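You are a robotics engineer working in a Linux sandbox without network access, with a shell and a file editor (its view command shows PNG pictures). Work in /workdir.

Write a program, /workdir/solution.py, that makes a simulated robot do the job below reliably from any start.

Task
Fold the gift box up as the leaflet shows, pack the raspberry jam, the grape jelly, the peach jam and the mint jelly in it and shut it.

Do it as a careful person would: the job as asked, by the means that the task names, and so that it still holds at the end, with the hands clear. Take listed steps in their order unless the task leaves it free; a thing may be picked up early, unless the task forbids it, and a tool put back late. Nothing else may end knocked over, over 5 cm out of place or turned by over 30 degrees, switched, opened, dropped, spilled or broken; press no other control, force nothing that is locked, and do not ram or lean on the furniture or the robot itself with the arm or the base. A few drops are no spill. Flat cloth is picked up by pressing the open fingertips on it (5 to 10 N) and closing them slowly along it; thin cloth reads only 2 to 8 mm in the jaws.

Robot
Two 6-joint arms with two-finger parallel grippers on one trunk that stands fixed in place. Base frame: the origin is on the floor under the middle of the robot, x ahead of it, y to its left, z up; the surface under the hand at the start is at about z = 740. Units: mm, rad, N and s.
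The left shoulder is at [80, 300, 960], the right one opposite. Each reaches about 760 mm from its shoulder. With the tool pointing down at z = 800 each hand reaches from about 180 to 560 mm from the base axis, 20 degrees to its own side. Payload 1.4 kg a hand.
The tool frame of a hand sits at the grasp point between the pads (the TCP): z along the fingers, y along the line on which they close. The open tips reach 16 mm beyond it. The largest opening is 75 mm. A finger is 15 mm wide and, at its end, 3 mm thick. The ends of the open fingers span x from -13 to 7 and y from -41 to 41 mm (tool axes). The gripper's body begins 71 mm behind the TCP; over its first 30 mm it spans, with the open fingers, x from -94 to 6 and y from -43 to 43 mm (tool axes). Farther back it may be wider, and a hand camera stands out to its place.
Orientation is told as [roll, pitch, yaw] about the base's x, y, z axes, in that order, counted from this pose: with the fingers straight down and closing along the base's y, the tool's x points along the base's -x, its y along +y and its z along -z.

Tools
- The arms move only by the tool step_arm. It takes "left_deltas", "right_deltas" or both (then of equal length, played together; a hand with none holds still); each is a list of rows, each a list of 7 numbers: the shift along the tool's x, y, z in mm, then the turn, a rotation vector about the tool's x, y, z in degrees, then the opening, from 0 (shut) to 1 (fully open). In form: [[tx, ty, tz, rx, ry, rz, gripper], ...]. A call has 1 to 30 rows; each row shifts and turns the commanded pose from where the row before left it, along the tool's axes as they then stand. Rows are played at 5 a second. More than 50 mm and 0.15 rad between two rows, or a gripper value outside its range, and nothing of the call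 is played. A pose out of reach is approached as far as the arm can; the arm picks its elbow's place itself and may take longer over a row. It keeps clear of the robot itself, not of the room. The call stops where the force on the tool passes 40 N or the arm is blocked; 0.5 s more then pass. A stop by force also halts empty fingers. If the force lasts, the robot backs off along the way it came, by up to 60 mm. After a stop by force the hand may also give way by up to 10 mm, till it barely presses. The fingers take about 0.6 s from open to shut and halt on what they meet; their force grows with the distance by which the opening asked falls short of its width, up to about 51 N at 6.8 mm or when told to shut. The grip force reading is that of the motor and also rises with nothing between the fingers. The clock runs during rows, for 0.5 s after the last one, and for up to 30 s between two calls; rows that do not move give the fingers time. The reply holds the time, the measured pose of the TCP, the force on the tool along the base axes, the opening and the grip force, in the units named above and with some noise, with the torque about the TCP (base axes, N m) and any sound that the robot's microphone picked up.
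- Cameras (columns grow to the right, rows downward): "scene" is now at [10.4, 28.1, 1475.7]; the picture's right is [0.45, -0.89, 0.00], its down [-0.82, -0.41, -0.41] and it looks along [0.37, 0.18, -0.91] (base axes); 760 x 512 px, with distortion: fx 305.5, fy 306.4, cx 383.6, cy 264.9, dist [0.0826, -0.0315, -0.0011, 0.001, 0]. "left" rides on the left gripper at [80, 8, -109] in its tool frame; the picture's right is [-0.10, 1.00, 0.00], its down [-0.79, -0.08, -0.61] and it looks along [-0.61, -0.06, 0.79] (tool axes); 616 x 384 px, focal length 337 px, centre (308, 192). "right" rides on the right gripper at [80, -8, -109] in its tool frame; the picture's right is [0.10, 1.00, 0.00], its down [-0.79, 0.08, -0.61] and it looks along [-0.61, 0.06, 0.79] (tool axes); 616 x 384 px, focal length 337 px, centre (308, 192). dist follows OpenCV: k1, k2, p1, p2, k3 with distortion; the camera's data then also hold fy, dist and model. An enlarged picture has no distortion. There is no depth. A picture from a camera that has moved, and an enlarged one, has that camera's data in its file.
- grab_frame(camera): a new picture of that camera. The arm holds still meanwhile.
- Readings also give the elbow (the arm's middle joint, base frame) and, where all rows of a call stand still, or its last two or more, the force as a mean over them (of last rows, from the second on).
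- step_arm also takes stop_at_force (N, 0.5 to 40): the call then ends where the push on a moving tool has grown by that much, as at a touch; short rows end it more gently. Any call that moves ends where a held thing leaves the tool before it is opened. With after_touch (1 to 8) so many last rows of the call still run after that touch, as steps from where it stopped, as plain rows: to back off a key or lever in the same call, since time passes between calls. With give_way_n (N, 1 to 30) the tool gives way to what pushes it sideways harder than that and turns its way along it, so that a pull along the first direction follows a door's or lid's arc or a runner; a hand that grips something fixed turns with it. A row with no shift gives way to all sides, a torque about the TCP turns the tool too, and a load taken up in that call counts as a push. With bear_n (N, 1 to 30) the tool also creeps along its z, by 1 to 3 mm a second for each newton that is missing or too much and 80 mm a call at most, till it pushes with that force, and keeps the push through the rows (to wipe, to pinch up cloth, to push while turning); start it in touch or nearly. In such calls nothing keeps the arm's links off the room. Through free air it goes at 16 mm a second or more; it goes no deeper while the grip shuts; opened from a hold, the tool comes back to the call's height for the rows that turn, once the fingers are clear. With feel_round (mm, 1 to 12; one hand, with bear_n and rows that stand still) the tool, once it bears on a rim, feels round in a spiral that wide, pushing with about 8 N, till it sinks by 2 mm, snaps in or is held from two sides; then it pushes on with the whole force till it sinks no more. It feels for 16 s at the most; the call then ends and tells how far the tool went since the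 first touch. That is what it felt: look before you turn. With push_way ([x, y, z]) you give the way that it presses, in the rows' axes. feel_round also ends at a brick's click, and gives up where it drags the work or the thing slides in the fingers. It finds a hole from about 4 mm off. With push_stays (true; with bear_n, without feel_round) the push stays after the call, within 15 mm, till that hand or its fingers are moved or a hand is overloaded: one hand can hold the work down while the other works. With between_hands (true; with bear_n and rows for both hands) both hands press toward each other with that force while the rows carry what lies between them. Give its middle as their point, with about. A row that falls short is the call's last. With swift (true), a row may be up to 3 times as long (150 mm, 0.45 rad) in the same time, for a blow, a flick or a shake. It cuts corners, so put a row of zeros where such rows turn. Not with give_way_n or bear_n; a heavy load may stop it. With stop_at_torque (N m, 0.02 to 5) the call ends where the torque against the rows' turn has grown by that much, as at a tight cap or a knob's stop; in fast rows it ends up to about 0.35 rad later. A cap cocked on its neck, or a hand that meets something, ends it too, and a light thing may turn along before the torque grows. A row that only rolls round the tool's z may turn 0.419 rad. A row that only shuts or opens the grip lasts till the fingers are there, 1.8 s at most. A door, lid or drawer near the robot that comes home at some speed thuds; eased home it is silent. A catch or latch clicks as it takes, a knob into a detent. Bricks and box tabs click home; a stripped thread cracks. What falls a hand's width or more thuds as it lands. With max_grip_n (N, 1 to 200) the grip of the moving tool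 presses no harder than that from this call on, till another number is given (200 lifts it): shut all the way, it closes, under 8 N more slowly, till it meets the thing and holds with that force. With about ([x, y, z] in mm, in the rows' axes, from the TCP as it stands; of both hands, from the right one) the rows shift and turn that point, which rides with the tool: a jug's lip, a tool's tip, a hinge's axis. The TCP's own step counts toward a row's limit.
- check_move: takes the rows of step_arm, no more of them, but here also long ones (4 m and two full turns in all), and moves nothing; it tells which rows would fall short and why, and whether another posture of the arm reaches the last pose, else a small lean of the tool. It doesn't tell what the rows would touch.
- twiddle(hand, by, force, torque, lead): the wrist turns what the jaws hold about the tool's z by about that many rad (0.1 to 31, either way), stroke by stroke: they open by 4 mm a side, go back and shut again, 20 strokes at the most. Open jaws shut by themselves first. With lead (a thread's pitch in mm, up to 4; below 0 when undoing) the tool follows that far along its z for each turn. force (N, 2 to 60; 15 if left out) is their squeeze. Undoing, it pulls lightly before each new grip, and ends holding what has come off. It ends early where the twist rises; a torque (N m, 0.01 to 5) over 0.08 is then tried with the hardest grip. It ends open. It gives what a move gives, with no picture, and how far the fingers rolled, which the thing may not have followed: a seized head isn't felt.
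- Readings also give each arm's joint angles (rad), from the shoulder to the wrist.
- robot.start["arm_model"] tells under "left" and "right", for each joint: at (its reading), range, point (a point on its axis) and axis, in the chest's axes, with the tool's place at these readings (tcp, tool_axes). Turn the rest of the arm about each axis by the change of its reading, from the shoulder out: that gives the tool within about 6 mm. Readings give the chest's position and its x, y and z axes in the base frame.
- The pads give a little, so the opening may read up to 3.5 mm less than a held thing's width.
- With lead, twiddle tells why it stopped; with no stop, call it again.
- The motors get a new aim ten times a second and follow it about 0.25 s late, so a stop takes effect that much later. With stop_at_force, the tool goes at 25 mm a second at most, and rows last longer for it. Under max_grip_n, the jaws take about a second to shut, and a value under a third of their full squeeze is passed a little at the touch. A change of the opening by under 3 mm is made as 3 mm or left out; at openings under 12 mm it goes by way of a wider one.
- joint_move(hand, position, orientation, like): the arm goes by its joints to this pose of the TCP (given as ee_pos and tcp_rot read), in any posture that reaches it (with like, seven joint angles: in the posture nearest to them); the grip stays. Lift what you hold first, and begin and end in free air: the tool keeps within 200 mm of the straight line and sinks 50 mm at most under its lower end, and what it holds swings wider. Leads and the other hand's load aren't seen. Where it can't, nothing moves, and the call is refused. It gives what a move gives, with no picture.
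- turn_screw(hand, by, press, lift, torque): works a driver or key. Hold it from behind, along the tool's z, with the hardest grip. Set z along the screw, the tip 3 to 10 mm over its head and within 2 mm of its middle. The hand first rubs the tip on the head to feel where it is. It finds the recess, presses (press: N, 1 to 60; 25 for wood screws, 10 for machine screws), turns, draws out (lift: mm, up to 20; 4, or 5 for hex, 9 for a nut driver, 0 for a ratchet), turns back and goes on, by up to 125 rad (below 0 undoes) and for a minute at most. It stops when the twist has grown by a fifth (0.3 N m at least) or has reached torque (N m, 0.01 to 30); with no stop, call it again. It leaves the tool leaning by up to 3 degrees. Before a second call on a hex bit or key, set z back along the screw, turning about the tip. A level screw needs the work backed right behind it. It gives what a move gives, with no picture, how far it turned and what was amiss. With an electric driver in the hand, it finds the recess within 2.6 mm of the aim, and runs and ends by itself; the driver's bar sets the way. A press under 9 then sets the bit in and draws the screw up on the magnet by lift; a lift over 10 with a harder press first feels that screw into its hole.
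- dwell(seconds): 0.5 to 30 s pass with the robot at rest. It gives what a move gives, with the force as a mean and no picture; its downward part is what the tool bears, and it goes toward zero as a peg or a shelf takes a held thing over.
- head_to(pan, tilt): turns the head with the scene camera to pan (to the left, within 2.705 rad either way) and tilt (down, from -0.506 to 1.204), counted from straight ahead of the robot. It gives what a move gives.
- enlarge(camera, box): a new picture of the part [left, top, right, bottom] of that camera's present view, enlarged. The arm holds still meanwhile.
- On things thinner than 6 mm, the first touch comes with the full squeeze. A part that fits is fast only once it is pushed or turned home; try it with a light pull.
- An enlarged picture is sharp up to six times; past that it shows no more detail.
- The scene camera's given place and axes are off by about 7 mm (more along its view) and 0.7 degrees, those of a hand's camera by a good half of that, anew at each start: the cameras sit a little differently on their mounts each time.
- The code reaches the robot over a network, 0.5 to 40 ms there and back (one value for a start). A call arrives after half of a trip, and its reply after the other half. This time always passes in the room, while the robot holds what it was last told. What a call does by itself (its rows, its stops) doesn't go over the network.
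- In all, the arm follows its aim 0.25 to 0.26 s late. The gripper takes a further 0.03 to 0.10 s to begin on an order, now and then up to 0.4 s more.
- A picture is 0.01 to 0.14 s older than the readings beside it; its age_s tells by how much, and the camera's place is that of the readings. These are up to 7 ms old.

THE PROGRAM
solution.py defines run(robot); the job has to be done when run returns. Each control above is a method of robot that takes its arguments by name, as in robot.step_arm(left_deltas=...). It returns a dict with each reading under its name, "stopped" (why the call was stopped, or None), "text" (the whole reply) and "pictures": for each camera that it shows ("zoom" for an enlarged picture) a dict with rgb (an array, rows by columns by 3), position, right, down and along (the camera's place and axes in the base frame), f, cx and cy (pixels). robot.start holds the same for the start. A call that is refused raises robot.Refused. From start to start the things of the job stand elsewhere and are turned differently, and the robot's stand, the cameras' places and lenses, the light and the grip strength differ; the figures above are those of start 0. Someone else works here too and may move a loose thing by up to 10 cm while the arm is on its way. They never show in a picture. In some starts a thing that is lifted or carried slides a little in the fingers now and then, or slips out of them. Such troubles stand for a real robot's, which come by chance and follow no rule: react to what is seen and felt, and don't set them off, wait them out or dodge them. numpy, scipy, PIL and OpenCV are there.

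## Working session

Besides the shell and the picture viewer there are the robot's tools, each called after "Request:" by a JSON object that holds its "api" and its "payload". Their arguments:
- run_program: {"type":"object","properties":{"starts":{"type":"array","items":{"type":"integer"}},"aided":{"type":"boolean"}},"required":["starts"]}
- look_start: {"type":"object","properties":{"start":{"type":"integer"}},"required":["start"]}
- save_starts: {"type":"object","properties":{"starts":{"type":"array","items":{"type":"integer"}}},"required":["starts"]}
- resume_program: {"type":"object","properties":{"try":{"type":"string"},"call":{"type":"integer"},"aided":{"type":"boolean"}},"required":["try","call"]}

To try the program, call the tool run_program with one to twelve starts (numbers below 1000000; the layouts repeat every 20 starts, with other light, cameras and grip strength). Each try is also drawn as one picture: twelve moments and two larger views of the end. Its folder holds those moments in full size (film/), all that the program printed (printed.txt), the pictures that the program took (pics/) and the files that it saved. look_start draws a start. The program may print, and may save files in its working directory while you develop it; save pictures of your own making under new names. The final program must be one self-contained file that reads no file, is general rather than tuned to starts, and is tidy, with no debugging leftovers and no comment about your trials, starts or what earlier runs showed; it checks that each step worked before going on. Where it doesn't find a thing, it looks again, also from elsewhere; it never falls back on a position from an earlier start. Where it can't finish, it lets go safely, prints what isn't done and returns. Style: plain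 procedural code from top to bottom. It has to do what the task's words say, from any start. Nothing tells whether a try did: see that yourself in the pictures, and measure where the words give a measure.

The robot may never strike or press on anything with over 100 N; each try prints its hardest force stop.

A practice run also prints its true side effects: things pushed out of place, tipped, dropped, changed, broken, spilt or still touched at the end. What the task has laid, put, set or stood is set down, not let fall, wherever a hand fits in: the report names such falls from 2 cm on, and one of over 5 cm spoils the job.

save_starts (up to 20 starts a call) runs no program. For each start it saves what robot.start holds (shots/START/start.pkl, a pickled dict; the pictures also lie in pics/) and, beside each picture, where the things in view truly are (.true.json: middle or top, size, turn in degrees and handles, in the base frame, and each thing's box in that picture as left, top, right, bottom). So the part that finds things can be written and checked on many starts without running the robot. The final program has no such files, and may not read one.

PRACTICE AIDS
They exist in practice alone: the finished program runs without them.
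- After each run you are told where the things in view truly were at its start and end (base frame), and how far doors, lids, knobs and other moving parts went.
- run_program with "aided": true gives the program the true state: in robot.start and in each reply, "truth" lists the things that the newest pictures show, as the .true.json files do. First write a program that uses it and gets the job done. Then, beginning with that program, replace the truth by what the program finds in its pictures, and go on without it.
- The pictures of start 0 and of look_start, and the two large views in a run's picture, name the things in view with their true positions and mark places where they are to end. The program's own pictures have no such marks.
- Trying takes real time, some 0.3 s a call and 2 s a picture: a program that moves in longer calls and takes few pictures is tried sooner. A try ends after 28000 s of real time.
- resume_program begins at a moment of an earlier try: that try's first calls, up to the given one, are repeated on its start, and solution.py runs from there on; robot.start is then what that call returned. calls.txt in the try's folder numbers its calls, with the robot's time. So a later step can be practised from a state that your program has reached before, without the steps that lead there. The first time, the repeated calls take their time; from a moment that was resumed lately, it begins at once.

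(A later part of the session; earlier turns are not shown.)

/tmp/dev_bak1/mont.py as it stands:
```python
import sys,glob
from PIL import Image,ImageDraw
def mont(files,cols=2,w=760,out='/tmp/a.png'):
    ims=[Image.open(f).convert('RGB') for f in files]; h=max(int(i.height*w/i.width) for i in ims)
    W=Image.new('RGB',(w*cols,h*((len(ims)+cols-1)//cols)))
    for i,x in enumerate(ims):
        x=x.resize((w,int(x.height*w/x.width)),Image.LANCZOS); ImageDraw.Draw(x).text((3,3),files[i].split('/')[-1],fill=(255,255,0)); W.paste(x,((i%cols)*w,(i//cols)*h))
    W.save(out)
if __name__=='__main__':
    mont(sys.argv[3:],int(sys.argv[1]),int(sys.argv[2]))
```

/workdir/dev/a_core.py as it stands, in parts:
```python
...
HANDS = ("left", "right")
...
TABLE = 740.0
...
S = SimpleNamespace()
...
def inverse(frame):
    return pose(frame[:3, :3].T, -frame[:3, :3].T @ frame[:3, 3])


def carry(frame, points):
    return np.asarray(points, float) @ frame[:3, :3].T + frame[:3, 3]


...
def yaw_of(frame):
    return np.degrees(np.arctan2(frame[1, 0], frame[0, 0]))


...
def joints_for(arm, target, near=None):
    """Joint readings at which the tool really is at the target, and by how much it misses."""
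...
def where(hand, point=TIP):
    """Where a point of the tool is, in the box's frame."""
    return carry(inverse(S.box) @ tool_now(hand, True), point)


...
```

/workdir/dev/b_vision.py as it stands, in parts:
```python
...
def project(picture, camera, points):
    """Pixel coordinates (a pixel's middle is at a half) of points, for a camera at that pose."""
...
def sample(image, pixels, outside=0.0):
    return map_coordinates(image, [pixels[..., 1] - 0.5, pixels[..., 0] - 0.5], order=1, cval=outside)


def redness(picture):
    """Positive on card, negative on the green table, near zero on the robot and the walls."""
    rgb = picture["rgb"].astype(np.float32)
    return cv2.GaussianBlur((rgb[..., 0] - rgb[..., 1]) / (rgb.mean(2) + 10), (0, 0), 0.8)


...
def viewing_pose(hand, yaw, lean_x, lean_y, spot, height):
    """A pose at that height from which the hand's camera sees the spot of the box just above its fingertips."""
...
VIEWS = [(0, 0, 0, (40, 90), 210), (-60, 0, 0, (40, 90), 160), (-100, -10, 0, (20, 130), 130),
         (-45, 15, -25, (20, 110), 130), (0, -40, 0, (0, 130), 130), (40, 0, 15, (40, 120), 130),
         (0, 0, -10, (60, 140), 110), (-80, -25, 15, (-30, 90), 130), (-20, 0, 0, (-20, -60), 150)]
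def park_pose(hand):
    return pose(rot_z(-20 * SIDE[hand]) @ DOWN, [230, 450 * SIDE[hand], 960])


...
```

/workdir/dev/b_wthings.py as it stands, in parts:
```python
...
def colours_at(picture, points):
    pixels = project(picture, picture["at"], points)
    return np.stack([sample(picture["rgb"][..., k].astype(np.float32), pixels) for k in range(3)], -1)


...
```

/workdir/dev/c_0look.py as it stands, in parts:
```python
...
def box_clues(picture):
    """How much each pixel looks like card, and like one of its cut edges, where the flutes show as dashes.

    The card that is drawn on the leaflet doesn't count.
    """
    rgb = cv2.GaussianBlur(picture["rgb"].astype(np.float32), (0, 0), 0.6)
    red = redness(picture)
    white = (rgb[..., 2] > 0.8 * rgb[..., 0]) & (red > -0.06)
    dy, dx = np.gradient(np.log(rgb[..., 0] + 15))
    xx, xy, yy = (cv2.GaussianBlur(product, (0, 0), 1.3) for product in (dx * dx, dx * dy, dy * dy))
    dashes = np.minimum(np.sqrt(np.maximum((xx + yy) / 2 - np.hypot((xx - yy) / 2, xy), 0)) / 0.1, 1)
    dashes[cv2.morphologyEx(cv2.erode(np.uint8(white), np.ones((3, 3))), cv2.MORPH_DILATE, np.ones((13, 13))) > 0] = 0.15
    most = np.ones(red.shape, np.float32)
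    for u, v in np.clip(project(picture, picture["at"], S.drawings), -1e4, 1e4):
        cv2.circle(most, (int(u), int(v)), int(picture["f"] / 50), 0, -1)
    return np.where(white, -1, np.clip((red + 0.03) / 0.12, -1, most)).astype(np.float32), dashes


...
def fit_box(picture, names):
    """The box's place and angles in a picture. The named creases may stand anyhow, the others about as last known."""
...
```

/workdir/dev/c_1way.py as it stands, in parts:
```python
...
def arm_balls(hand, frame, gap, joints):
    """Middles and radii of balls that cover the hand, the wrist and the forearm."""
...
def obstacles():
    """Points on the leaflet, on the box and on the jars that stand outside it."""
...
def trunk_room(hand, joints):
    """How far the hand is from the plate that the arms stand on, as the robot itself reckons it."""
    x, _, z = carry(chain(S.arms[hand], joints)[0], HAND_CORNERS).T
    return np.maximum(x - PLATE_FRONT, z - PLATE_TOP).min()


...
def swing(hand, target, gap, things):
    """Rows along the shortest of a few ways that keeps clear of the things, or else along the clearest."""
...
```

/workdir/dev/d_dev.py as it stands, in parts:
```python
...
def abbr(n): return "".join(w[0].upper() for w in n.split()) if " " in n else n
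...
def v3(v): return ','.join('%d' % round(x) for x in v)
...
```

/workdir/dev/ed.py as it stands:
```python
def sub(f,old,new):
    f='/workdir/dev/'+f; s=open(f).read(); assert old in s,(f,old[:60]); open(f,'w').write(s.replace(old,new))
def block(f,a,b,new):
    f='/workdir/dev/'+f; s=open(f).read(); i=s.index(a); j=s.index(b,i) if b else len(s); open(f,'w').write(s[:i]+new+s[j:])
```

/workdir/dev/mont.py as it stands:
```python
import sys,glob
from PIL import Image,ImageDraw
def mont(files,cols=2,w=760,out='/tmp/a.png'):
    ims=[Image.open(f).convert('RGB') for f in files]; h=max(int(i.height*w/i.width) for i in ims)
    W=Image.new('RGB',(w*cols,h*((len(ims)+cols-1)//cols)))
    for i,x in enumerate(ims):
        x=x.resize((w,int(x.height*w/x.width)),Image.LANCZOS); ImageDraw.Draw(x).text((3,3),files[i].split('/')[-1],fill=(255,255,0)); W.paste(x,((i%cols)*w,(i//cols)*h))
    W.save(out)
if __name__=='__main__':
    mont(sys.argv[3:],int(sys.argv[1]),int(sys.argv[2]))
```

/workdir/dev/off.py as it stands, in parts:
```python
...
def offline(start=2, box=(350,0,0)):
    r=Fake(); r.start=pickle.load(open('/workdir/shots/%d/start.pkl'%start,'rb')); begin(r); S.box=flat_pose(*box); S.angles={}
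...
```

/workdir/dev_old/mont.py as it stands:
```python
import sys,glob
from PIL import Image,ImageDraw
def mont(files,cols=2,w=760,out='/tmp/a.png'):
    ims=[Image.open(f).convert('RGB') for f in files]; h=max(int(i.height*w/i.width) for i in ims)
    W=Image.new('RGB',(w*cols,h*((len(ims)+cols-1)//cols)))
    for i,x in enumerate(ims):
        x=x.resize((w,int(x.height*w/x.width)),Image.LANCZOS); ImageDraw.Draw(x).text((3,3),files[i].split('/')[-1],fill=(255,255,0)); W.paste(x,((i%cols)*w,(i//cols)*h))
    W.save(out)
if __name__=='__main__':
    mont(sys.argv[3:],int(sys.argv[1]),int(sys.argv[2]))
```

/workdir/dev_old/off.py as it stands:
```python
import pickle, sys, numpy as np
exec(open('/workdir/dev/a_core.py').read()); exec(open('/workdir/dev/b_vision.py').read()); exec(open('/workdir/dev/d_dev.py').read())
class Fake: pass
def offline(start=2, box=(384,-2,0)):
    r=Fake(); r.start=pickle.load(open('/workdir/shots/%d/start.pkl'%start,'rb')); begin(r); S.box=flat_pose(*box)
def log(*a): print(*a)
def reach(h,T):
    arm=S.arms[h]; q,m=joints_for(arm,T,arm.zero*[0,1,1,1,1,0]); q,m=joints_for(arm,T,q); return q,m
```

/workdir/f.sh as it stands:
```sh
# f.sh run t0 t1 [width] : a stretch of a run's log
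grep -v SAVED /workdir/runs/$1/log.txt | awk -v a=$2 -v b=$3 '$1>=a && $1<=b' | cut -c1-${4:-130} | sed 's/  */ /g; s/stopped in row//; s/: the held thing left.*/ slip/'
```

```bash
cd /workdir && sh f.sh 062_start73 160 270 110 | grep -v "slip" | head -48; ls runs/062_start73/look_*; cat dev/looktest.py | head -30
```

```text
 160.6 blank [328.3 6.6] 0.2 0.8 649
 160.6 ===== raise the front wall 0
 163.4 astride TRUTH ([335.0, -2.0, 742.0], -90.0, 0) 
 167.6 grip l -35,111,2 e -1,-1,1 F -4,0,17 g70 
 167.6 grip r -36,-110,2 e 0,0,1 F -1,2,18 g69 
 169.2 tilt 8 l -36,111,3 e -1,-1,0 F 1,0,17 g68 front=11 
 170.3 tilt 16 l -38,111,3 e 1,-1,0 F 0,0,20 g68 front=19 
 171.7 tilt 28 l -40,112,4 e 1,-2,0 F 0,0,20 g63 front=6 
 172.8 tilt 38 l -41,112,5 e 3,-2,-1 F 0,1,20 g63 
 180.9 LOOK 329,7,1 true 336,-1,1 front=1
 180.9 ===== raise the front wall 1
 184.8 astride TRUTH ([336.0, -1.0, 742.0], -89.0, 0) 
 188.9 grip l -34,110,2 e -2,0,1 F -2,-1,16 g70 
 188.9 grip r -37,-111,3 e -1,1,0 F -1,1,16 g68 
 190.6 tilt 8 l -35,111,2 e -2,-1,1 F -2,-1,22 g69 front=18 
 191.5 tilt 16 l -35,111,3 e -2,-1,0 F -1,0,22 g68 front=27 
 192.9 tilt 28 l -39,112,4 e 1,-2,0 F -2,0,21 g64 front=38 
 194.1 tilt 38 l -40,112,5 e 2,-2,-1 F -3,0,22 g64 front=49 
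 202.1 LOOK 330,7,1 true 337,-2,1 front=0
 202.1 ===== raise the front wall 2
 206.0 astride TRUTH ([337.0, -2.0, 742.0], -89.0, 0) front=23
 210.2 grip l -32,111,3 e -7,-1,0 F -1,0,20 g64 front=25 
 210.2 grip r -37,-109,3 e -4,-1,-1 F -1,2,16 g60 
 211.8 tilt 8 l -33,111,3 e -4,-1,0 F -1,-1,24 g62 front=38 
 212.8 tilt 16 l -35,112,3 e -2,-2,1 F -2,1,20 g61 front=47 
 214.1 tilt 28 l -37,113,4 e -1,-3,0 F -1,2,22 g58 front=61 
 215.2 tilt 38 l -37,113,5 e -1,-3,0 F 0,1,20 g57 front=71 
 223.2 LOOK 329,7,1 true 336,-2,1 front=-1
 223.2 ===== raise the front wall 3
 226.7 astride TRUTH ([336.0, -2.0, 742.0], -89.0, 0) front=38
 232.8 grip l -36,110,3 e -17,0,-1 F 5,2,11 g36 front=55 
 232.8 grip r -41,-108,3 e -14,-2,-1 F 4,-2,14 g32 
 234.5 tilt 8 l -38,112,2 e -1,-2,1 F -1,1,20 g32 front=72 
 235.4 tilt 16 l -38,112,3 e 0,-2,1 F -2,0,21 g32 front=80 
 236.7 tilt 28 l -40,112,4 e 2,-2,-1 F -2,1,21 g31 front=94 
 237.8 tilt 38 l -41,112,6 e 3,-2,-2 F -2,0,22 g31 front=104 
 245.9 LOOK 327,7,1 true 334,-2,1 front=-0
 245.9 ===== raise the front wall 4
 249.4 astride TRUTH ([334.0, -2.0, 741.0], -89.0, 0) front=58
 255.5 grip l -39,110,2 e -15,0,0 F 1,2,15 g32 BOX 331,-2,1 
 255.5 grip r -43,-110,3 e -12,0,-1 F 3,1,8 g33 
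 256.6 tilt 8 l -39,110,3 e 2,0,1 F -2,0,21 g29 front=75 
 257.6 tilt 16 l -40,111,3 e 2,-1,0 F -2,0,20 g29 front=83 
 258.9 tilt 28 l -42,111,4 e 3,-1,-1 F -4,0,18 g26 front=97 
 260.1 tilt 38 l -42,112,6 e 3,-2,-2 F -4,1,20 g26 front=106 
 268.2 LOOK 323,6,1 true 330,-2,1 front=-2
 268.2 ===== raise the front wall 5
runs/062_start73/look_0140.pkl
runs/062_start73/look_0154.pkl
runs/062_start73/look_0168.pkl
runs/062_start73/look_0182.pkl
runs/062_start73/look_0196.pkl
runs/062_start73/look_0211.pkl
runs/062_start73/look_0227.pkl
runs/062_start73/look_0241.pkl
runs/062_start73/look_0256.pkl
import sys
exec(open('/workdir/dev/off.py').read())
def overlay(picture,box,angles,sc=2):
    im=Image.fromarray(picture['rgb']); im=im.resize((im.width*sc,im.height*sc),Image.BICUBIC); D=ImageDraw.Draw(im); F=panel_frames(angles)
    allp=[]
    for n,p in PANELS.items():
        px=project(picture,picture['at'],carry(box@F[n],np.c_[p.outline,np.full(len(p.outline),1.5)]))*sc
        D.polygon([tuple(x) for x in px],outline='cyan'); allp.append(px)
    a=np.vstack(allp); return im.crop((*(a.min(0)-15).astype(int),*(a.max(0)+15).astype(int)))
if __name__=='__main__':
  ims=[]
  for f in sys.argv[1:]:
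    d=pickle.load(open(f,'rb')); t=time.time(); S.box,g=d['guess']
    if 'look00' in f or f==sys.argv[1]: A={}; pg={}
    S.angles={**A,**{k:v for k,v in g.items() if pg.get(k)!=v or k in d['names']}}; pg=d['angles']
    box,A=fit_box(d['picture'],d['names']); e=inverse(d['box'])@box
    print(f[-20:-4],'%.1fs'%(time.time()-t),'d %.1f %.1f %.1f'%(e[0,3],e[1,3],yaw_of(e)),' '.join('%s=%.0f%s'%(abbr(k),v,'(%.0f)'%d['seen'][k] if k in d['seen'] else '') for k,v in A.items() if v))
    ims.append(overlay(d['picture'],box,A))
  pickle.dump(ims,open('/tmp/ims.pkl','wb'))
```

```bash
cd /workdir && cat dev/off.py dev/showims.py; cat > /tmp/e.py <<'E'
exec(open('/workdir/dev/looktest.py').read().split("if __name__")[0])
ims=[]
for n in ('0154','0182'):
    d=pickle.load(open('/workdir/runs/062_start73/look_%s.pkl'%n,'rb')); p=d['picture']
    print(p['rgb'].shape,p['at'][:3,3],p['f'])
    ims.append(Image.fromarray(p['rgb']))
W=Image.new('RGB',(ims[0].width*2,ims[0].height)); [W.paste(i,(k*i.width,0)) for k,i in enumerate(ims)]; W.save('/tmp/a.png')
E
python3 /tmp/e.py
```

```text
import pickle, sys, glob, numpy as np
for f in ['/workdir/dev/a_core.py']+sorted(glob.glob('/workdir/dev/b_*.py'))+sorted(glob.glob('/workdir/dev/c_*.py'))+['/workdir/dev/d_dev.py']: exec(open(f).read())
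from PIL import Image, ImageDraw
class Fake: Refused=Exception
def offline(start=2, box=(350,0,0)):
    r=Fake(); r.start=pickle.load(open('/workdir/shots/%d/start.pkl'%start,'rb')); begin(r); S.box=flat_pose(*box); S.angles={}
def log(*a): print(*a)
def reach2(h,T):
    arm=S.arms[h]; q,m=joints_for(arm,T,arm.zero*[0,1,1,1,1,0]); q,m=joints_for(arm,T,q); return q,m
def _box(x0,x1,y0,y1,z0,z1,d=5):
    g=np.stack(np.meshgrid(*[np.linspace(a,b,max(2,int(abs(b-a)/d)+1)) for a,b in((x0,x1),(y0,y1),(z0,z1))],indexing='ij'),-1)
    m=np.zeros(g.shape[:3],bool); m[[0,-1]]=m[:,[0,-1]]=m[:,:,[0,-1]]=True; return g[m]
def _finger():
    P=[]
    for z in np.arange(16,-63,-2.0):
        x0=np.interp(-z,[-16,5,32,52,62],[-6,-21,-47,-90,-90]); t=np.interp(-z,[-16,10,52,62],[2.8,6,21,21])
        for x in np.linspace(x0,6,max(3,int((6-x0)/3))): P+= [(x,0,z),(x,t,z)]
    return np.array(P)
FING=_finger()
def hand_parts(h,gap):
    cyl=np.array([(-44+29*np.cos(a),29*np.sin(a),z) for a in np.arange(0,6.28,.2) for z in np.arange(-83,-141,-6)])
    return {'f+':FING+[0,gap/2,0],'f-':FING*[1,-1,1]-[0,gap/2,0],'body':np.vstack([_box(-94,6,-43,43,-83,-62),cyl,_box(-80,-8,-36,36,-205,-140,8)]),
            'cam':np.vstack([_box(66,94,8*SIDE[h]-14,8*SIDE[h]+14,-134,-106),_box(-15,70,-5+4*SIDE[h],5+4*SIDE[h],-132,-120)])}
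def panel_dist(name,frame,pts):
    p=carry(inverse(frame),pts); o=PANELS[name].outline; a=o; b=np.roll(o,-1,0); d=b-a
    w=p[:,None,:2]-a; t=np.clip((w*d).sum(2)/(d*d).sum(1),0,1); e=np.linalg.norm(w-t[...,None]*d,axis=2).min(1)
    cross=((a[:,1]>p[:,1:2])!=(b[:,1]>p[:,1:2]))&(p[:,:1]<a[:,0]+(p[:,1:2]-a[:,1])*d[:,0]/np.where(d[:,1]==0,1e-9,d[:,1]))
    e=np.where(cross.sum(1)%2==1,-e,e); z=np.abs(p[:,2]-1.5)-1.5
    return np.where((e<0)&(z<0),np.maximum(e,z),np.hypot(np.maximum(e,0),np.maximum(z,0)))
def _cyl(p,a,t0,t1,r):
    u=unit(np.cross(a,[.3,.5,.8])); v=np.cross(a,u)
    return np.array([p+a*t+rr*(u*np.cos(f)+v*np.sin(f)) for t in np.linspace(t0,t1,max(3,int((t1-t0)/10))) for f in np.arange(0,6.28,.3) for rr in ((r,r/2,0) if t in (t0,t1) else (r,))])
def arm_parts(h,T):
    q,m=reach2(h,T); tool,p,a=chain(S.arms[h],q); I=inverse(tool)
    d=np.linalg.norm(p[2]-p[3])
    return {'wrist':carry(I,np.vstack([_cyl(p[4],a[4],-68,34,32),_cyl(p[3],a[3],-35,35,36)])),'fore':carry(I,_cyl(p[3],(p[2]-p[3])/d,0,d,35))}
def all_parts(h,T,gap):
    P=hand_parts(h,gap); P['body']=P['body'][P['body'][:,2]>-141]; return {**P,**arm_parts(h,T)}
def clear(h,T,gap,angles,lim=8,tag='',base=np.eye(4),other=None):
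    F=panel_frames(angles); B=inverse(S.box)@T; out=[]
    for k,P in all_parts(h,T,gap).items():
        p=carry(B,P)
        if p[:,2].min()<lim: out.append('%s/table %.0f'%(k,p[:,2].min()))
        for n in PANELS:
            d=panel_dist(n,base@F[n],p)
            if d.min()<lim: out.append('%s/%s %.0f%s'%(k,abbr(n),d.min(),'' if k[:2] not in ('f+','f-') else '@z%.0f'%P[d.argmin(),2]))
    if other is not None:
        o=np.vstack([carry(other[1],P) for P in all_parts(*other).values()]); m=np.vstack([carry(T,P) for P in all_parts(h,T,gap).values()])
        out.append('hands %.0f'%(cKDTree(o).query(m)[0].min()))
    q,m=reach2(h,T); arm=S.arms[h]; mar=np.minimum(q-arm.limits[:,0],arm.limits[:,1]-q); w=chain(arm,q)[1][3]
    print(tag,h[0],('MISS %.0f '%m if m>1 else '')+'j%d %.2f'%(mar.argmin(),mar.min()),'q2 %.2f'%q[2],'w',w.round(0),'|',', '.join(out))
def draw(items,angles,out='/tmp/a.png',sc=1.5):
    """items: [(hand,T,gap)]; three views"""
    F=panel_frames(angles); W=Image.new('RGB',(1500,900),'white'); D=ImageDraw.Draw(W)
    views=[lambda p:(450-p[...,1]*sc,330-p[...,2]*sc),lambda p:(1180+p[...,0]*sc,330-p[...,2]*sc),lambda p:(450-p[...,1]*sc,700-p[...,0]*sc)]
    for v in views:
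        for i,(h,T,g) in enumerate(items):
            for P in hand_parts(h,g).values():
                u,w=v(carry(inverse(S.box)@T,P)); D.point(list(zip(u,w)),fill=['blue','red','green','purple'][i%4])
        for n,p in PANELS.items():
            u,w=v(carry(F[n],np.c_[p.outline,np.full(len(p.outline),1.5)])); D.polygon(list(zip(u,w)),outline='brown')
    W.save(out)
def pushed(h,T,gap,A,name,lo=0,hi=181):
    """angle to which the hand drives this crease (scan from above)"""
    B=inverse(S.box)@T; P=carry(B,np.vstack([v for k,v in hand_parts(h,gap).items() if k in ('f+','f-')]))
    names=[n for n in PANELS if n==name or PANELS[n].parent==name and 'ear' not in n or name=='back' and n=='tuck' or name.endswith('outer') and n==name.replace('outer','inner')]
    for a in np.arange(hi,lo,-2):
        F=panel_frames({**A,name:a})
        if min(panel_dist(n,F[n],P).min() for n in names)<0.3: return a+1
    return lo
import json,time
def loadpic(f):
    p=json.load(open(f[:-4]+'.json')); p['rgb']=np.array(Image.open(f).convert('RGB')); p['at']=told_pose(p); return p
import pickle,sys
from PIL import Image
ims=pickle.load(open('/tmp/ims.pkl','rb')); cols=int(sys.argv[1]); w=int(sys.argv[2]); sel=[ims[int(a)] for a in sys.argv[3:]] or ims
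sel=[i.resize((w,int(i.height*w/i.width)),Image.LANCZOS) for i in sel]
rows=[sel[k:k+cols] for k in range(0,len(sel),cols)]; H=sum(max(i.height for i in r) for r in rows)
W=Image.new('RGB',(w*cols,H)); y=0
for r in rows:
    for k,i in enumerate(r): W.paste(i,(k*w,y))
    y+=max(i.height for i in r)
W.save('/tmp/a.png')
(511, 760, 3) [  13.1    8.8 1460. ] 988.8
(511, 760, 3) [  13.     8.8 1460. ] 988.8
```

View /tmp/a.png

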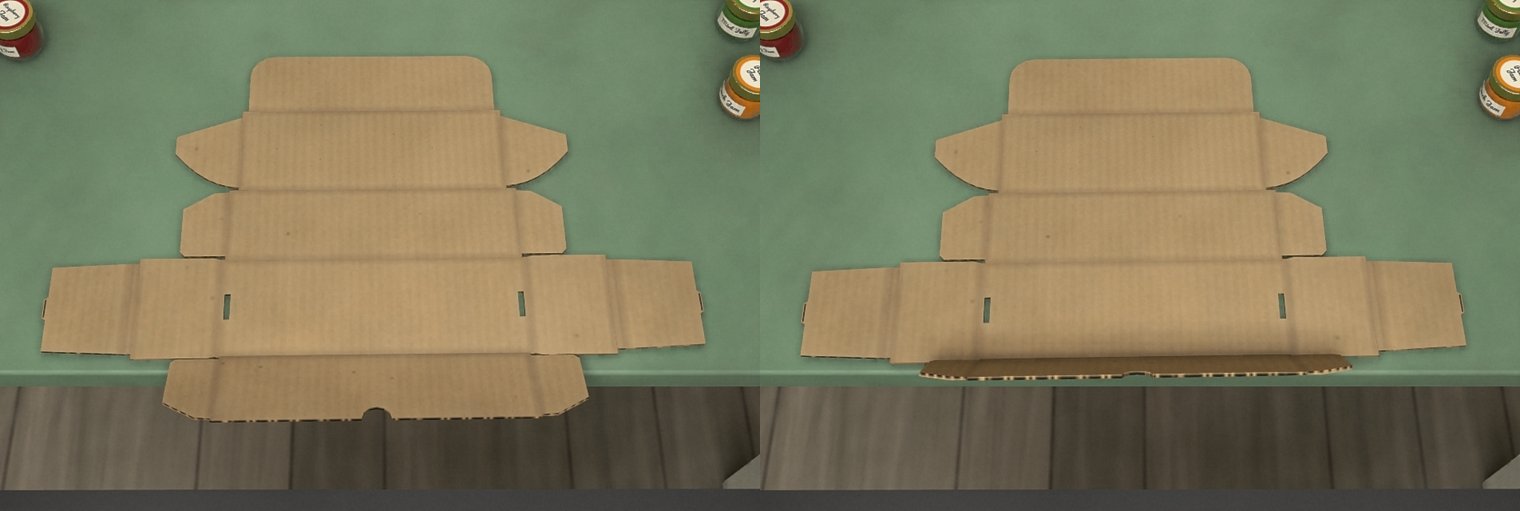

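```bash
cd /workdir && sed -n '/^def redness/,/^def /p;/^def colour_gains/,/^def /p;/^def take_picture/,/^def /p;/^def turn_head/,/^def /p;/^def scene_picture/,/^def /p;/^def park(/,/^def /p' dev/b_vision.py | grep -v "^$"; cat > /tmp/e.py <<'E'
exec(open('/workdir/dev/off.py').read())
for d in sorted(glob.glob('/workdir/runs/059*')+glob.glob('/workdir/runs/062*')):
    fs=sorted(glob.glob(d+'/look_*.pkl'))
    if not fs: continue
    D=pickle.load(open(fs[0],'rb')); p=D['picture']; box=D['guess'][0]
    xs=np.arange(170,330,2.0); 
    pts=np.c_[xs,np.full(len(xs),box[1,3]-215),np.full(len(xs),TABLE)]
    red=sample(redness(p),project(p,p['at'],pts)); col=colours_at(p,pts)
    g=np.nonzero(red<-0.06)[0]; edge=xs[g[0]] if len(g) else -1
    fl=np.array([(x,y,TABLE) for x in np.arange(edge-35,edge-15,4) for y in np.arange(-260,260,8) if abs(y-box[1,3])>180])
    c=colours_at(p,fl); card=colours_at(p,carry(box,[[x,y,3] for x in (60,80) for y in (-50,0,50)])).mean(0)
    r=sample(redness(p),project(p,p['at'],fl)); y=(c[:,0]-c[:,2])/(c[:,0]+c[:,2]+1)
    print(d[-11:],'edge',edge,'floor',np.median(c,0).round(),'red %.2f..%.2f'%tuple(np.percentile(r,[10,90])),'yel %.2f..%.2f'%tuple(np.percentile(y,[10,90])),'card',card.round(),'yel %.2f'%((card[0]-card[2])/(card[0]+card[2])))
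E
python3 /tmp/e.py
```

```text
def redness(picture):
    """Positive on card, negative on the green table, near zero on the robot and the walls."""
    rgb = picture["rgb"].astype(np.float32)
    return cv2.GaussianBlur((rgb[..., 0] - rgb[..., 1]) / (rgb.mean(2) + 10), (0, 0), 0.8)
def colour_gains(picture):
def colour_gains(picture):
    """The gains that take a camera's colour cast out, judged by the greenest thing in its picture, the table."""
    rgb = cv2.blur(picture["rgb"].astype(np.float32), (7, 7)).reshape(-1, 3)
    tints = np.log((rgb + 2) / (rgb[:, 1:2] + 2))[rgb[:, 1] > 0.4 * np.median(rgb[:, 1])]
    table = np.median(tints[tints[:, 0] < np.percentile(tints[:, 0], 4) + 0.05], axis=0)
    return np.exp(np.clip(TABLE_TINT - table, -0.2, 0.2))
def take_picture(camera, corners=None):
def take_picture(camera, corners=None):
    """A new picture, or an enlarged part of one, without the camera's colour cast."""
    if corners is None:
        picture = note(S.robot.grab_frame(camera=camera))["pictures"][camera]
    else:
        picture = note(S.robot.enlarge(camera=camera, box=corners))["pictures"]["zoom"]
    return {**picture, "rgb": np.uint8(np.clip(picture["rgb"] * S.gains[camera] + 0.5, 0, 255))}
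def hand_eye(arm, fit=None):
def scene_picture(points=None):
    """A new picture of the head's camera, enlarged round the points if there are any."""
    if points is None:
        S.wide = picture = take_picture("scene")
    else:
        pixels = project(S.wide, S.wide["at"], points)
        size = np.array(S.wide["rgb"].shape[1::-1], float)
        half = min(max(np.ptp(pixels, axis=0) / size), 1) * size / 2
        middle = np.clip((pixels.min(0) + pixels.max(0)) / 2, half, size - half)
        picture = take_picture("scene", [int(value) for value in np.r_[middle - half, middle + half]])
    picture["at"] = told_pose(picture) @ S.scene_error
    return picture
def turn_head(pan):
def turn_head(pan):
    """Turn the head and return the picture from there."""
    note(S.robot.head_to(pan=pan, tilt=HEAD_TILT))
    return scene_picture()
def from_above(picture, image, xs, ys, height):
def park(*hands):
    targets = {hand: park_pose(hand) for hand in hands if apart(S.arms[hand].aim, park_pose(hand))[0] > 30}
    if targets:
        fly(targets, FULL_GAP)
def blank_picture():
059_start41 edge 188.0 floor [0. 0. 0.] red 0.00..0.00 yel 0.00..0.00 card [169. 141.  99.] yel 0.26
059_start43 edge 218.0 floor [76. 69. 57.] red 0.03..0.10 yel 0.04..0.15 card [161. 134.  96.] yel 0.25
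059_start44 edge 200.0 floor [0. 0. 0.] red 0.00..0.00 yel 0.00..0.00 card [205. 171. 123.] yel 0.25
059_start45 edge 188.0 floor [0. 0. 0.] red -0.01..0.00 yel 0.00..0.02 card [146. 122.  85.] yel 0.26
059_start46 edge 186.0 floor [0. 0. 0.] red -0.00..0.01 yel 0.00..0.01 card [186. 155. 109.] yel 0.26
059_start47 edge 182.0 floor [0. 0. 0.] red 0.00..0.00 yel 0.00..0.00 card [161. 136.  96.] yel 0.26
059_start49 edge 206.0 floor [0. 0. 0.] red 0.00..0.00 yel 0.00..0.00 card [141. 117.  82.] yel 0.26
059_start50 edge 196.0 floor [0. 0. 0.] red 0.00..0.00 yel 0.00..0.01 card [188. 158. 113.] yel 0.25
059_start52 edge 178.0 floor [0. 0. 0.] red 0.00..0.00 yel 0.00..0.00 card [170. 141.  99.] yel 0.26
059_start53 edge 282.0 floor [88. 84. 71.] red 0.04..0.07 yel 0.09..0.12 card [176. 149. 101.] yel 0.27
059_start55 edge 192.0 floor [0. 0. 0.] red 0.00..0.00 yel 0.00..0.00 card [158. 129.  91.] yel 0.27
059_start56 edge 216.0 floor [74. 67. 56.] red 0.00..0.11 yel 0.02..0.17 card [150. 124.  89.] yel 0.25
062_start57 edge 184.0 floor [0. 0. 0.] red -0.01..0.01 yel 0.00..0.02 card [137. 113.  81.] yel 0.26
062_start59 edge 218.0 floor [70. 65. 56.] red 0.01..0.08 yel 0.02..0.13 card [157. 130.  92.] yel 0.26
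062_start61 edge 194.0 floor [0. 0. 0.] red 0.00..0.00 yel 0.00..0.00 card [155. 130.  91.] yel 0.26
062_start63 edge 234.0 floor [86. 79. 68.] red 0.01..0.09 yel 0.01..0.13 card [167. 139.  98.] yel 0.26
062_start65 edge 210.0 floor [0. 0. 0.] red 0.00..0.00 yel 0.00..0.01 card [193. 164. 117.] yel 0.24
062_start67 edge 190.0 floor [0. 0. 0.] red 0.00..0.00 yel 0.00..0.00 card [199. 169. 122.] yel 0.24
062_start70 edge 192.0 floor [0. 0. 0.] red 0.00..0.00 yel 0.00..0.00 card [178. 149. 107.] yel 0.25
062_start73 edge 266.0 floor [78. 72. 59.] red 0.07..0.09 yel 0.13..0.15 card [175. 146. 104.] yel 0.25
062_start76 edge 226.0 floor [73. 69. 60.] red 0.00..0.08 yel 0.01..0.12 card [163. 134.  93.] yel 0.27
```

```bash
cd /workdir && cat dev/lookall.py; python3 - <<'E'
exec(open('dev/ed.py').read())
sub('c_0look.py','''    The card that is drawn on the leaflet doesn't count.
''','''    The card that is drawn on the leaflet doesn't count, and off the table it has to be redder than the wooden floor.
''')
sub('c_0look.py','''    return np.where(white, -1, np.clip((red + 0.03) / 0.12, -1, most)).astype(np.float32), dashes
''','''    table = cv2.morphologyEx(np.uint8(red < -0.1), cv2.MORPH_OPEN, np.ones((5, 5)))
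    if table.any():
        cv2.fillConvexPoly(table, cv2.convexHull(cv2.findNonZero(table)), 1)
    card = np.where(table, (red + 0.03) / 0.12, np.maximum((red - 0.125) / 0.05, -0.6))
    return np.where(white, -1, np.clip(card, -1, most)).astype(np.float32), dashes
''')
E
cat > /tmp/e.py <<'E'
exec(open('/workdir/dev/looktest.py').read().split("if __name__")[0])
import re
def test(run,sel):
    st=pickle.load(open(sorted(glob.glob(run+'/cal.pkl'))[0],'rb')); S.drawings=st['drawings']
    for f in sorted(glob.glob(run+'/look_*.pkl'))[sel]:
        d=pickle.load(open(f,'rb')); S.box,S.angles=d['guess']; S.angles=dict(S.angles)
        n=int(f[-8:-4]); S.locked={}
        for p in glob.glob(run+'/*.pkl'):
            pass
        if S.angles.get('left outer',0)>80 and S.angles.get('right outer',0)>80 and d['angles'].get('left front ear')==90:
            S.locked={k:90 for k,v in d['angles'].items() if v==90 and k not in ('lid','tuck')}
        box,A=fit_box(d['picture'],d['names']); e=inverse(d['box'])@box
        print(f[-20:-4],'d %.0f %.0f %.1f'%(e[0,3],e[1,3],yaw_of(e)),' '.join('%s=%.0f/%.0f%s'%(abbr(k),v,d['angles'].get(k,0),'(%.0f)'%d['seen'][k] if k in d['seen'] else '') for k,v in A.items() if k in d['names'] or abs(v-d['angles'].get(k,0))>3))
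test('/workdir/runs/062_start73',slice(0,5))
test('/workdir/runs/059_start53',slice(0,7))
for r in ('062_start59','062_start63','062_start76','062_start67','062_start61','059_start56'): test('/workdir/runs/'+r,slice(-1,None))
E
python3 /tmp/e.py
```

```text
"""refit every saved look of some runs, in sequence; prints those that are off"""
import sys, os
os.environ['OMP_NUM_THREADS']='1'
exec(open('/workdir/dev/looktest.py').read().split("if __name__")[0])
from multiprocessing import Pool
cv2.setNumThreads(1)
def one(run):
    vars(S).update(pickle.load(open(run+'/cal.pkl','rb')))
    S.drawings=S.leaflet[sample(redness(S.wide), project(S.wide, S.wide["at"], S.leaflet)) > 0.12]
    calls={l.split()[2]:int(l.split()[4]) for l in open(run+'/log.txt') if 'SAVED' in l}
    last=lambda k:max([v for n,v in calls.items() if n.startswith(k)],default=1e9)
    out=[]; A={}; pg={}; errs=[]
    for f in sorted(glob.glob(run+'/look_*.pkl')):
        n=int(f[-8:-4]); d=pickle.load(open(f,'rb')); S.box,g=d['guess']; S.locked={}
        if n>last('lock_the_left'): S.locked=dict.fromkeys(["front"] + [hand + part for hand in HANDS for part in (" front ear", " outer")], 90)
        if S.locked and (n>last('set_the_back') or 'set_the_back_wall_upright0' not in calls): S.locked.update(dict.fromkeys(["back", "left back ear", "right back ear"], 90))
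        if not ALL and not S.locked: continue
        S.angles={**A,**{k:v for k,v in g.items() if pg.get(k)!=v or k in d['names']}}; pg=d['angles']; t=time.time()
        box,A=fit_box(d['picture'],d['names']); e=inverse(d['box'])@box; errs.append([e[0,3],e[1,3],yaw_of(e)])
        out.append((f[-20:-4]+' %.1fs '%(time.time()-t),errs[-1],' '.join('%s=%.0f%s'%(abbr(k),v,'(%.0f)'%d['seen'][k] if k in d['seen'] else '') for k,v in A.items() if k in d['names'] or k in('lid','tuck') and v>4 or k in d['seen'] and abs(d['seen'][k]-v)>10),
                   max([abs(d['seen'][k]-v) for k,v in A.items() if k in d['seen'] and 'top' not in k and 'inner' not in k],default=0)))
    med=np.median(errs,axis=0) if errs else 0
    return ['%s n=%d drawings %d'%(run,len(out),len(S.drawings))]+[a+v3(np.array(e)-med)+' '+s for a,e,s,w in out if 'tuck' in s or np.abs(np.array(e)-med).max()>3 or w>10]
ALL=sys.argv[1]=='all'
with Pool(int(os.cpu_count())) as p:
    for r in p.map(one,sys.argv[2:]): print('\n'.join(r))
tart73/look_0140 d -6 8 0.0 front=5/1
tart73/look_0154 d -7 9 -0.2 front=22/0
tart73/look_0168 d -6 9 -0.2 front=38/-1
tart73/look_0182 d -6 9 0.1 front=58/-0
tart73/look_0196 d -6 8 -0.3 front=61/-2
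tart53/look_0145 d 12 8 -0.2 front=4/4
tart53/look_0161 d 13 7 -0.6 front=19/19
tart53/look_0192 d 12 7 -0.1 front=72/72
tart53/look_0193 d 12 7 -0.1 front=72/72
tart53/look_0199 d 12 8 -0.4 
tart53/look_0236 d 13 6 0.0 back=80/80
tart53/look_0242 d 13 7 0.0 
tart59/look_0582 d -4 -14 -0.4 lid=128/128(91) tuck=98/98(88) LW=83/95(93)
tart63/look_0552 d 10 -13 -0.1 lid=126/126(91) tuck=102/102(88) LW=90/93(92)
tart76/look_0574 d 3 -15 -0.2 lid=129/129(91) tuck=94/94(88) LW=76/95(94)
tart67/look_0616 d -3 -6 0.0 lid=126/126(91) tuck=99/99(88) LW=82/94(92)
tart61/look_0568 d 2 -12 1.2 lid=128/130(91) tuck=97/94(88) LW=83/96(93)
tart56/look_0579 d -9 -19 -0.7 lid=126/129(91) tuck=100/95(88) LW=85/94(93)
```

```bash
cd /workdir && sed -n '/^VIEWS/,/^$/p;/^def view_pose/,/^def [a-z_]*(/p;/^def calibrate/,$p' dev/b_vision.py | grep -v "^$"; grep -n "VIEWS" dev/b_vision.py; tail -n 12 runs/062_start58/calls.txt | cut -c1-200; ls runs/062_start58 runs/062_start58/film
```

```text
VIEWS = [(0, 0, 0, (40, 90), 210), (-60, 0, 0, (40, 90), 160), (-100, -10, 0, (20, 130), 130),
         (-45, 15, -25, (20, 110), 130), (0, -40, 0, (0, 130), 130), (40, 0, 15, (40, 120), 130),
         (0, 0, -10, (60, 140), 110), (-80, -25, 15, (-30, 90), 130), (-20, 0, 0, (-20, -60), 150)]
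def calibrate(views):
    """Show the flat blank to both hands' cameras. If it was moved meanwhile, those views are taken again."""
    for _ in range(3):
        before, kept = S.box, {hand: (list(arm.views), arm.fit) for hand, arm in S.arms.items()}
        for hand, arm in S.arms.items():
            for view in views:
                targets = [viewing_pose(hand, *view[:3], spot, view[4]) for spot in (view[3], (20, 190), (150, 130))]
                targets = [target for target in targets if reach(hand, target)[1] > 0 and target[0, 3] > 190]
                if targets:
                    fly({hand: targets[0]}, FULL_GAP)
                    view_blank(hand)
            park(hand)
        find_blank()
        if max(apart(before, S.box) / np.array([2, 0.5])) < 1 and all(len(arm.views) > 2 for arm in S.arms.values()):
            return
        for hand, arm in S.arms.items():
            arm.views, arm.fit = kept[hand]
            take_stock(hand)
    raise Trouble("the hands' cameras didn't get a steady view of the flat box")
252:VIEWS = [(0, 0, 0, (40, 90), 210), (-60, 0, 0, (40, 90), 160), (-100, -10, 0, (20, 130), 130),
26 29.2 s step_arm
27 29.2 s grab_frame
28 32.3 s step_arm
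29 32.3 s grab_frame
30 33.9 s step_arm
31 34.6 s step_arm
32 35.3 s step_arm
33 36.0 s step_arm
34 36.9 s step_arm
35 37.9 s step_arm
36 39.8 s step_arm
37 41.5 s step_arm
runs/062_start58:
calls.txt
film
film.png
log.txt
pics
printed.txt
solution.py

runs/062_start58/film:
00_0s.png
01_4s.png
02_5s.png
03_5s.png
04_11s.png
05_17s.png
06_22s.png
07_29s.png
08_35s.png
09_35s.png
10_40s.png
11_42s.png
```

```bash
cd /workdir && ls runs/062_start58/film | tail -n 4; python3 dev/mont.py 2 700 $(ls runs/062_start58/film/*.png | tail -n 2)
```

```text
08_35s.png
09_35s.png
10_40s.png
11_42s.png
```

View /tmp/a.png

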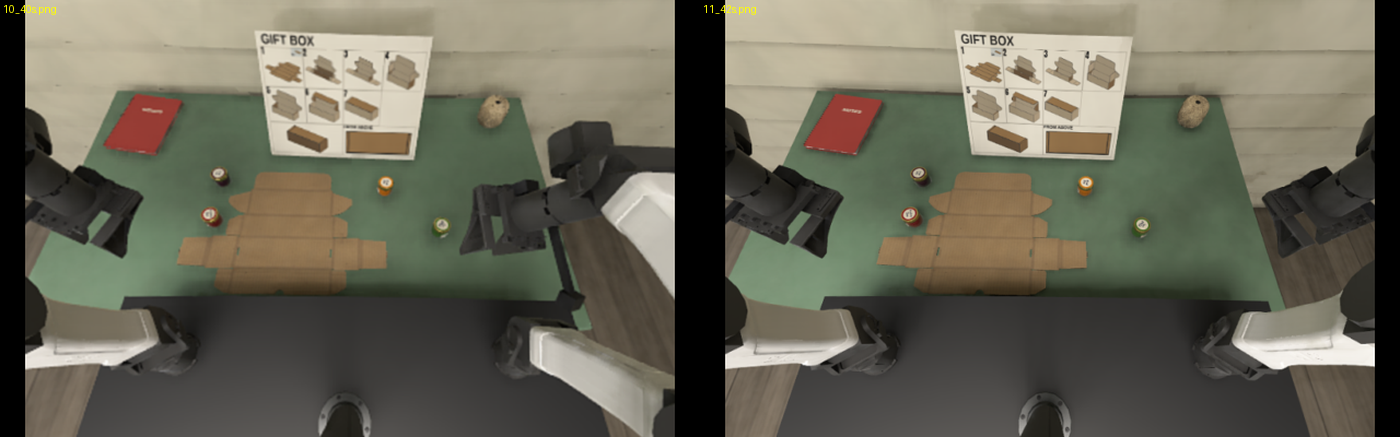

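```bash
cd /workdir && sed -n '/^def viewing_pose/,/^def [a-z_]*(/p' dev/b_vision.py | head -14; ls shots | tr '\n' ' '; cat > /tmp/e.py <<'E'
exec(open('/workdir/dev/off.py').read())
st=pickle.load(open('/workdir/runs/062_start67/cal.pkl','rb'))
def case(start,box,hand):
    offline(start,box); 
    for h in HANDS: S.arms[h].eye=st['arms'][h].eye
    arm=S.arms[hand]; print('##',start,hand,'shoulder',arm.points[:2].round().tolist())
    def put(T): arm.joints=reach(hand,T)[0]; arm.aim=T
    put(park_pose(hand)); seq=[]
    for view in VIEWS[:5]:
        targets = [viewing_pose(hand, *view[:3], spot, view[4]) for spot in (view[3], (20, 190), (150, 130))]
        targets = [target for target in targets if reach(hand, target)[1] > 0 and target[0, 3] > 190]
        if targets: seq.append(targets[0])
    for k,T in enumerate(seq+[park_pose(hand)]):
        rows=swing(hand,T,75,cKDTree(obstacles())); j=arm.joints; out=[]
        for r,(f,g,b) in enumerate(rows):
            j,m=joints_for(arm,f,j); mid,rad=arm_balls(hand,f,75,j); mid,rad=mid[:20],rad[:20]
            d=np.hypot(*(mid[:,:2]-arm.points[0][:2]).T)-rad; i=d.argmin()
            if d[i]<95 or trunk_room(hand,j)<15: out.append('r%d %s b%d d%.0f z%.0f tr%.0f q2=%.2f'%(r+1,v3(f[:3,3]),i,d[i],mid[i,2],trunk_room(hand,j),j[2]))
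        print(k,len(rows),' | '.join(out)); put(T)
case(18,(299.6,174,-1.1),'right'); case(7,(282,68,-12),'right'); case(10,(289,4,4),'left')
E
python3 /tmp/e.py
```

```text
def viewing_pose(hand, yaw, lean_x, lean_y, spot, height):
    """A pose at that height from which the hand's camera sees the spot of the box just above its fingertips."""
    side = SIDE[hand]
    axes = rot_x(side * lean_x) @ rot_y(lean_y) @ rot_z(side * yaw) @ DOWN
    ray, eye = axes @ unit([-0.45, 0, 0.89]), axes @ [80, 0, -109]
    target = carry(S.box, [spot[0], side * spot[1], 0])
    return pose(axes, target - ray * (height + eye[2]) / -ray[2] - eye)


VIEWS = [(0, 0, 0, (40, 90), 210), (-60, 0, 0, (40, 90), 160), (-100, -10, 0, (20, 130), 130),
         (-45, 15, -25, (20, 110), 130), (0, -40, 0, (0, 130), 130), (40, 0, 15, (40, 120), 130),
         (0, 0, -10, (60, 140), 110), (-80, -25, 15, (-30, 90), 130), (-20, 0, 0, (-20, -60), 150)]


0 1 10 11 12 13 14 15 16 17 18 19 2 3 4 5 6 7 8 9 ## 18 right shoulder [[60.0, -300.0, 919.0], [74.0, -286.0, 960.0]]
0 13 r3 236,-327,958 b6 d82 z1078 tr80 q2=2.08 | r4 238,-286,957 b6 d73 z1077 tr79 q2=2.07 | r5 240,-245,956 b6 d81 z1076 tr79 q2=2.05
1 9 
2 6 
3 9 
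4 11 
5 10 r3 234,-181,897 b6 d71 z987 tr70 q2=2.47 | r4 234,-219,906 b6 d52 z997 tr73 q2=2.44 | r5 233,-258,915 b6 d44 z1009 tr72 q2=2.39 | r6 232,-296,924 b6 d53 z1022 tr70 q2=2.33 | r7 232,-335,933 b6 d74 z1036 tr67 q2=2.25
## 7 right shoulder [[60.0, -300.0, 919.0], [76.0, -288.0, 960.0]]
0 11 r3 228,-335,957 b6 d78 z1077 tr80 q2=2.11 | r4 227,-297,956 b6 d62 z1076 tr79 q2=2.11 | r5 226,-258,955 b6 d63 z1075 tr78 q2=2.10 | r6 225,-220,955 b6 d81 z1075 tr77 q2=2.07
1 9 
2 6 
3 9 
4 12 
5 7 
## 10 left shoulder [[60.0, 300.0, 919.0], [76.0, 288.0, 960.0]]
0 9 r3 234,332,957 b6 d80 z1077 tr79 q2=2.09 | r4 235,293,956 b6 d69 z1076 tr78 q2=2.09 | r5 236,254,954 b6 d75 z1074 tr77 q2=2.07
1 9 
2 6 
3 9 
4 13 r8 213,197,870 b6 d88 z996 tr38 q2=2.27 | r9 214,206,870 b6 d81 z992 tr42 q2=2.30 | r10 215,216,870 b6 d73 z986 tr47 q2=2.34 | r11 216,225,870 b6 d66 z979 tr51 q2=2.37 | r12 218,234,870 b6 d60 z971 tr56 q2=2.41 | r13 219,243,870 b6 d53 z962 tr54 q2=2.45
5 7 r1 220,271,882 b6 d61 z977 tr58 q2=2.39 | r2 222,299,895 b6 d74 z992 tr59 q2=2.32 | r3 224,328,907 b6 d90 z1009 tr58 q2=2.25
```

```bash
cd /workdir && ls runs/062_start57/pics | tail -n 6; ls runs/062_start65/pics | tail -n 4; tail -n 14 runs/062_start57/calls.txt | tr '\n' '|'; python3 dev/mont.py 2 760 $(ls runs/062_start57/pics/*.png | tail -n 4 | sed -n '1p;3p')  $(ls runs/062_start65/pics/*.png | tail -n 3 | head -2)
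```

```text
442_zoom.json
442_zoom.png
443_zoom.json
443_zoom.png
444_zoom.json
444_zoom.png
508_zoom.json
508_zoom.png
509_zoom.json
509_zoom.png
388 559.1 s step_arm|389 559.1 s grab_frame|390 560.5 s step_arm|391 563.0 s step_arm|392 564.4 s step_arm|393 566.4 s step_arm|394 567.3 s step_arm|395 568.5 s step_arm|396 570.4 s step_arm|397 571.9 s step_arm|398 572.0 s enlarge|399 572.3 s enlarge|400 572.4 s enlarge|401 572.5 s enlarge|
```

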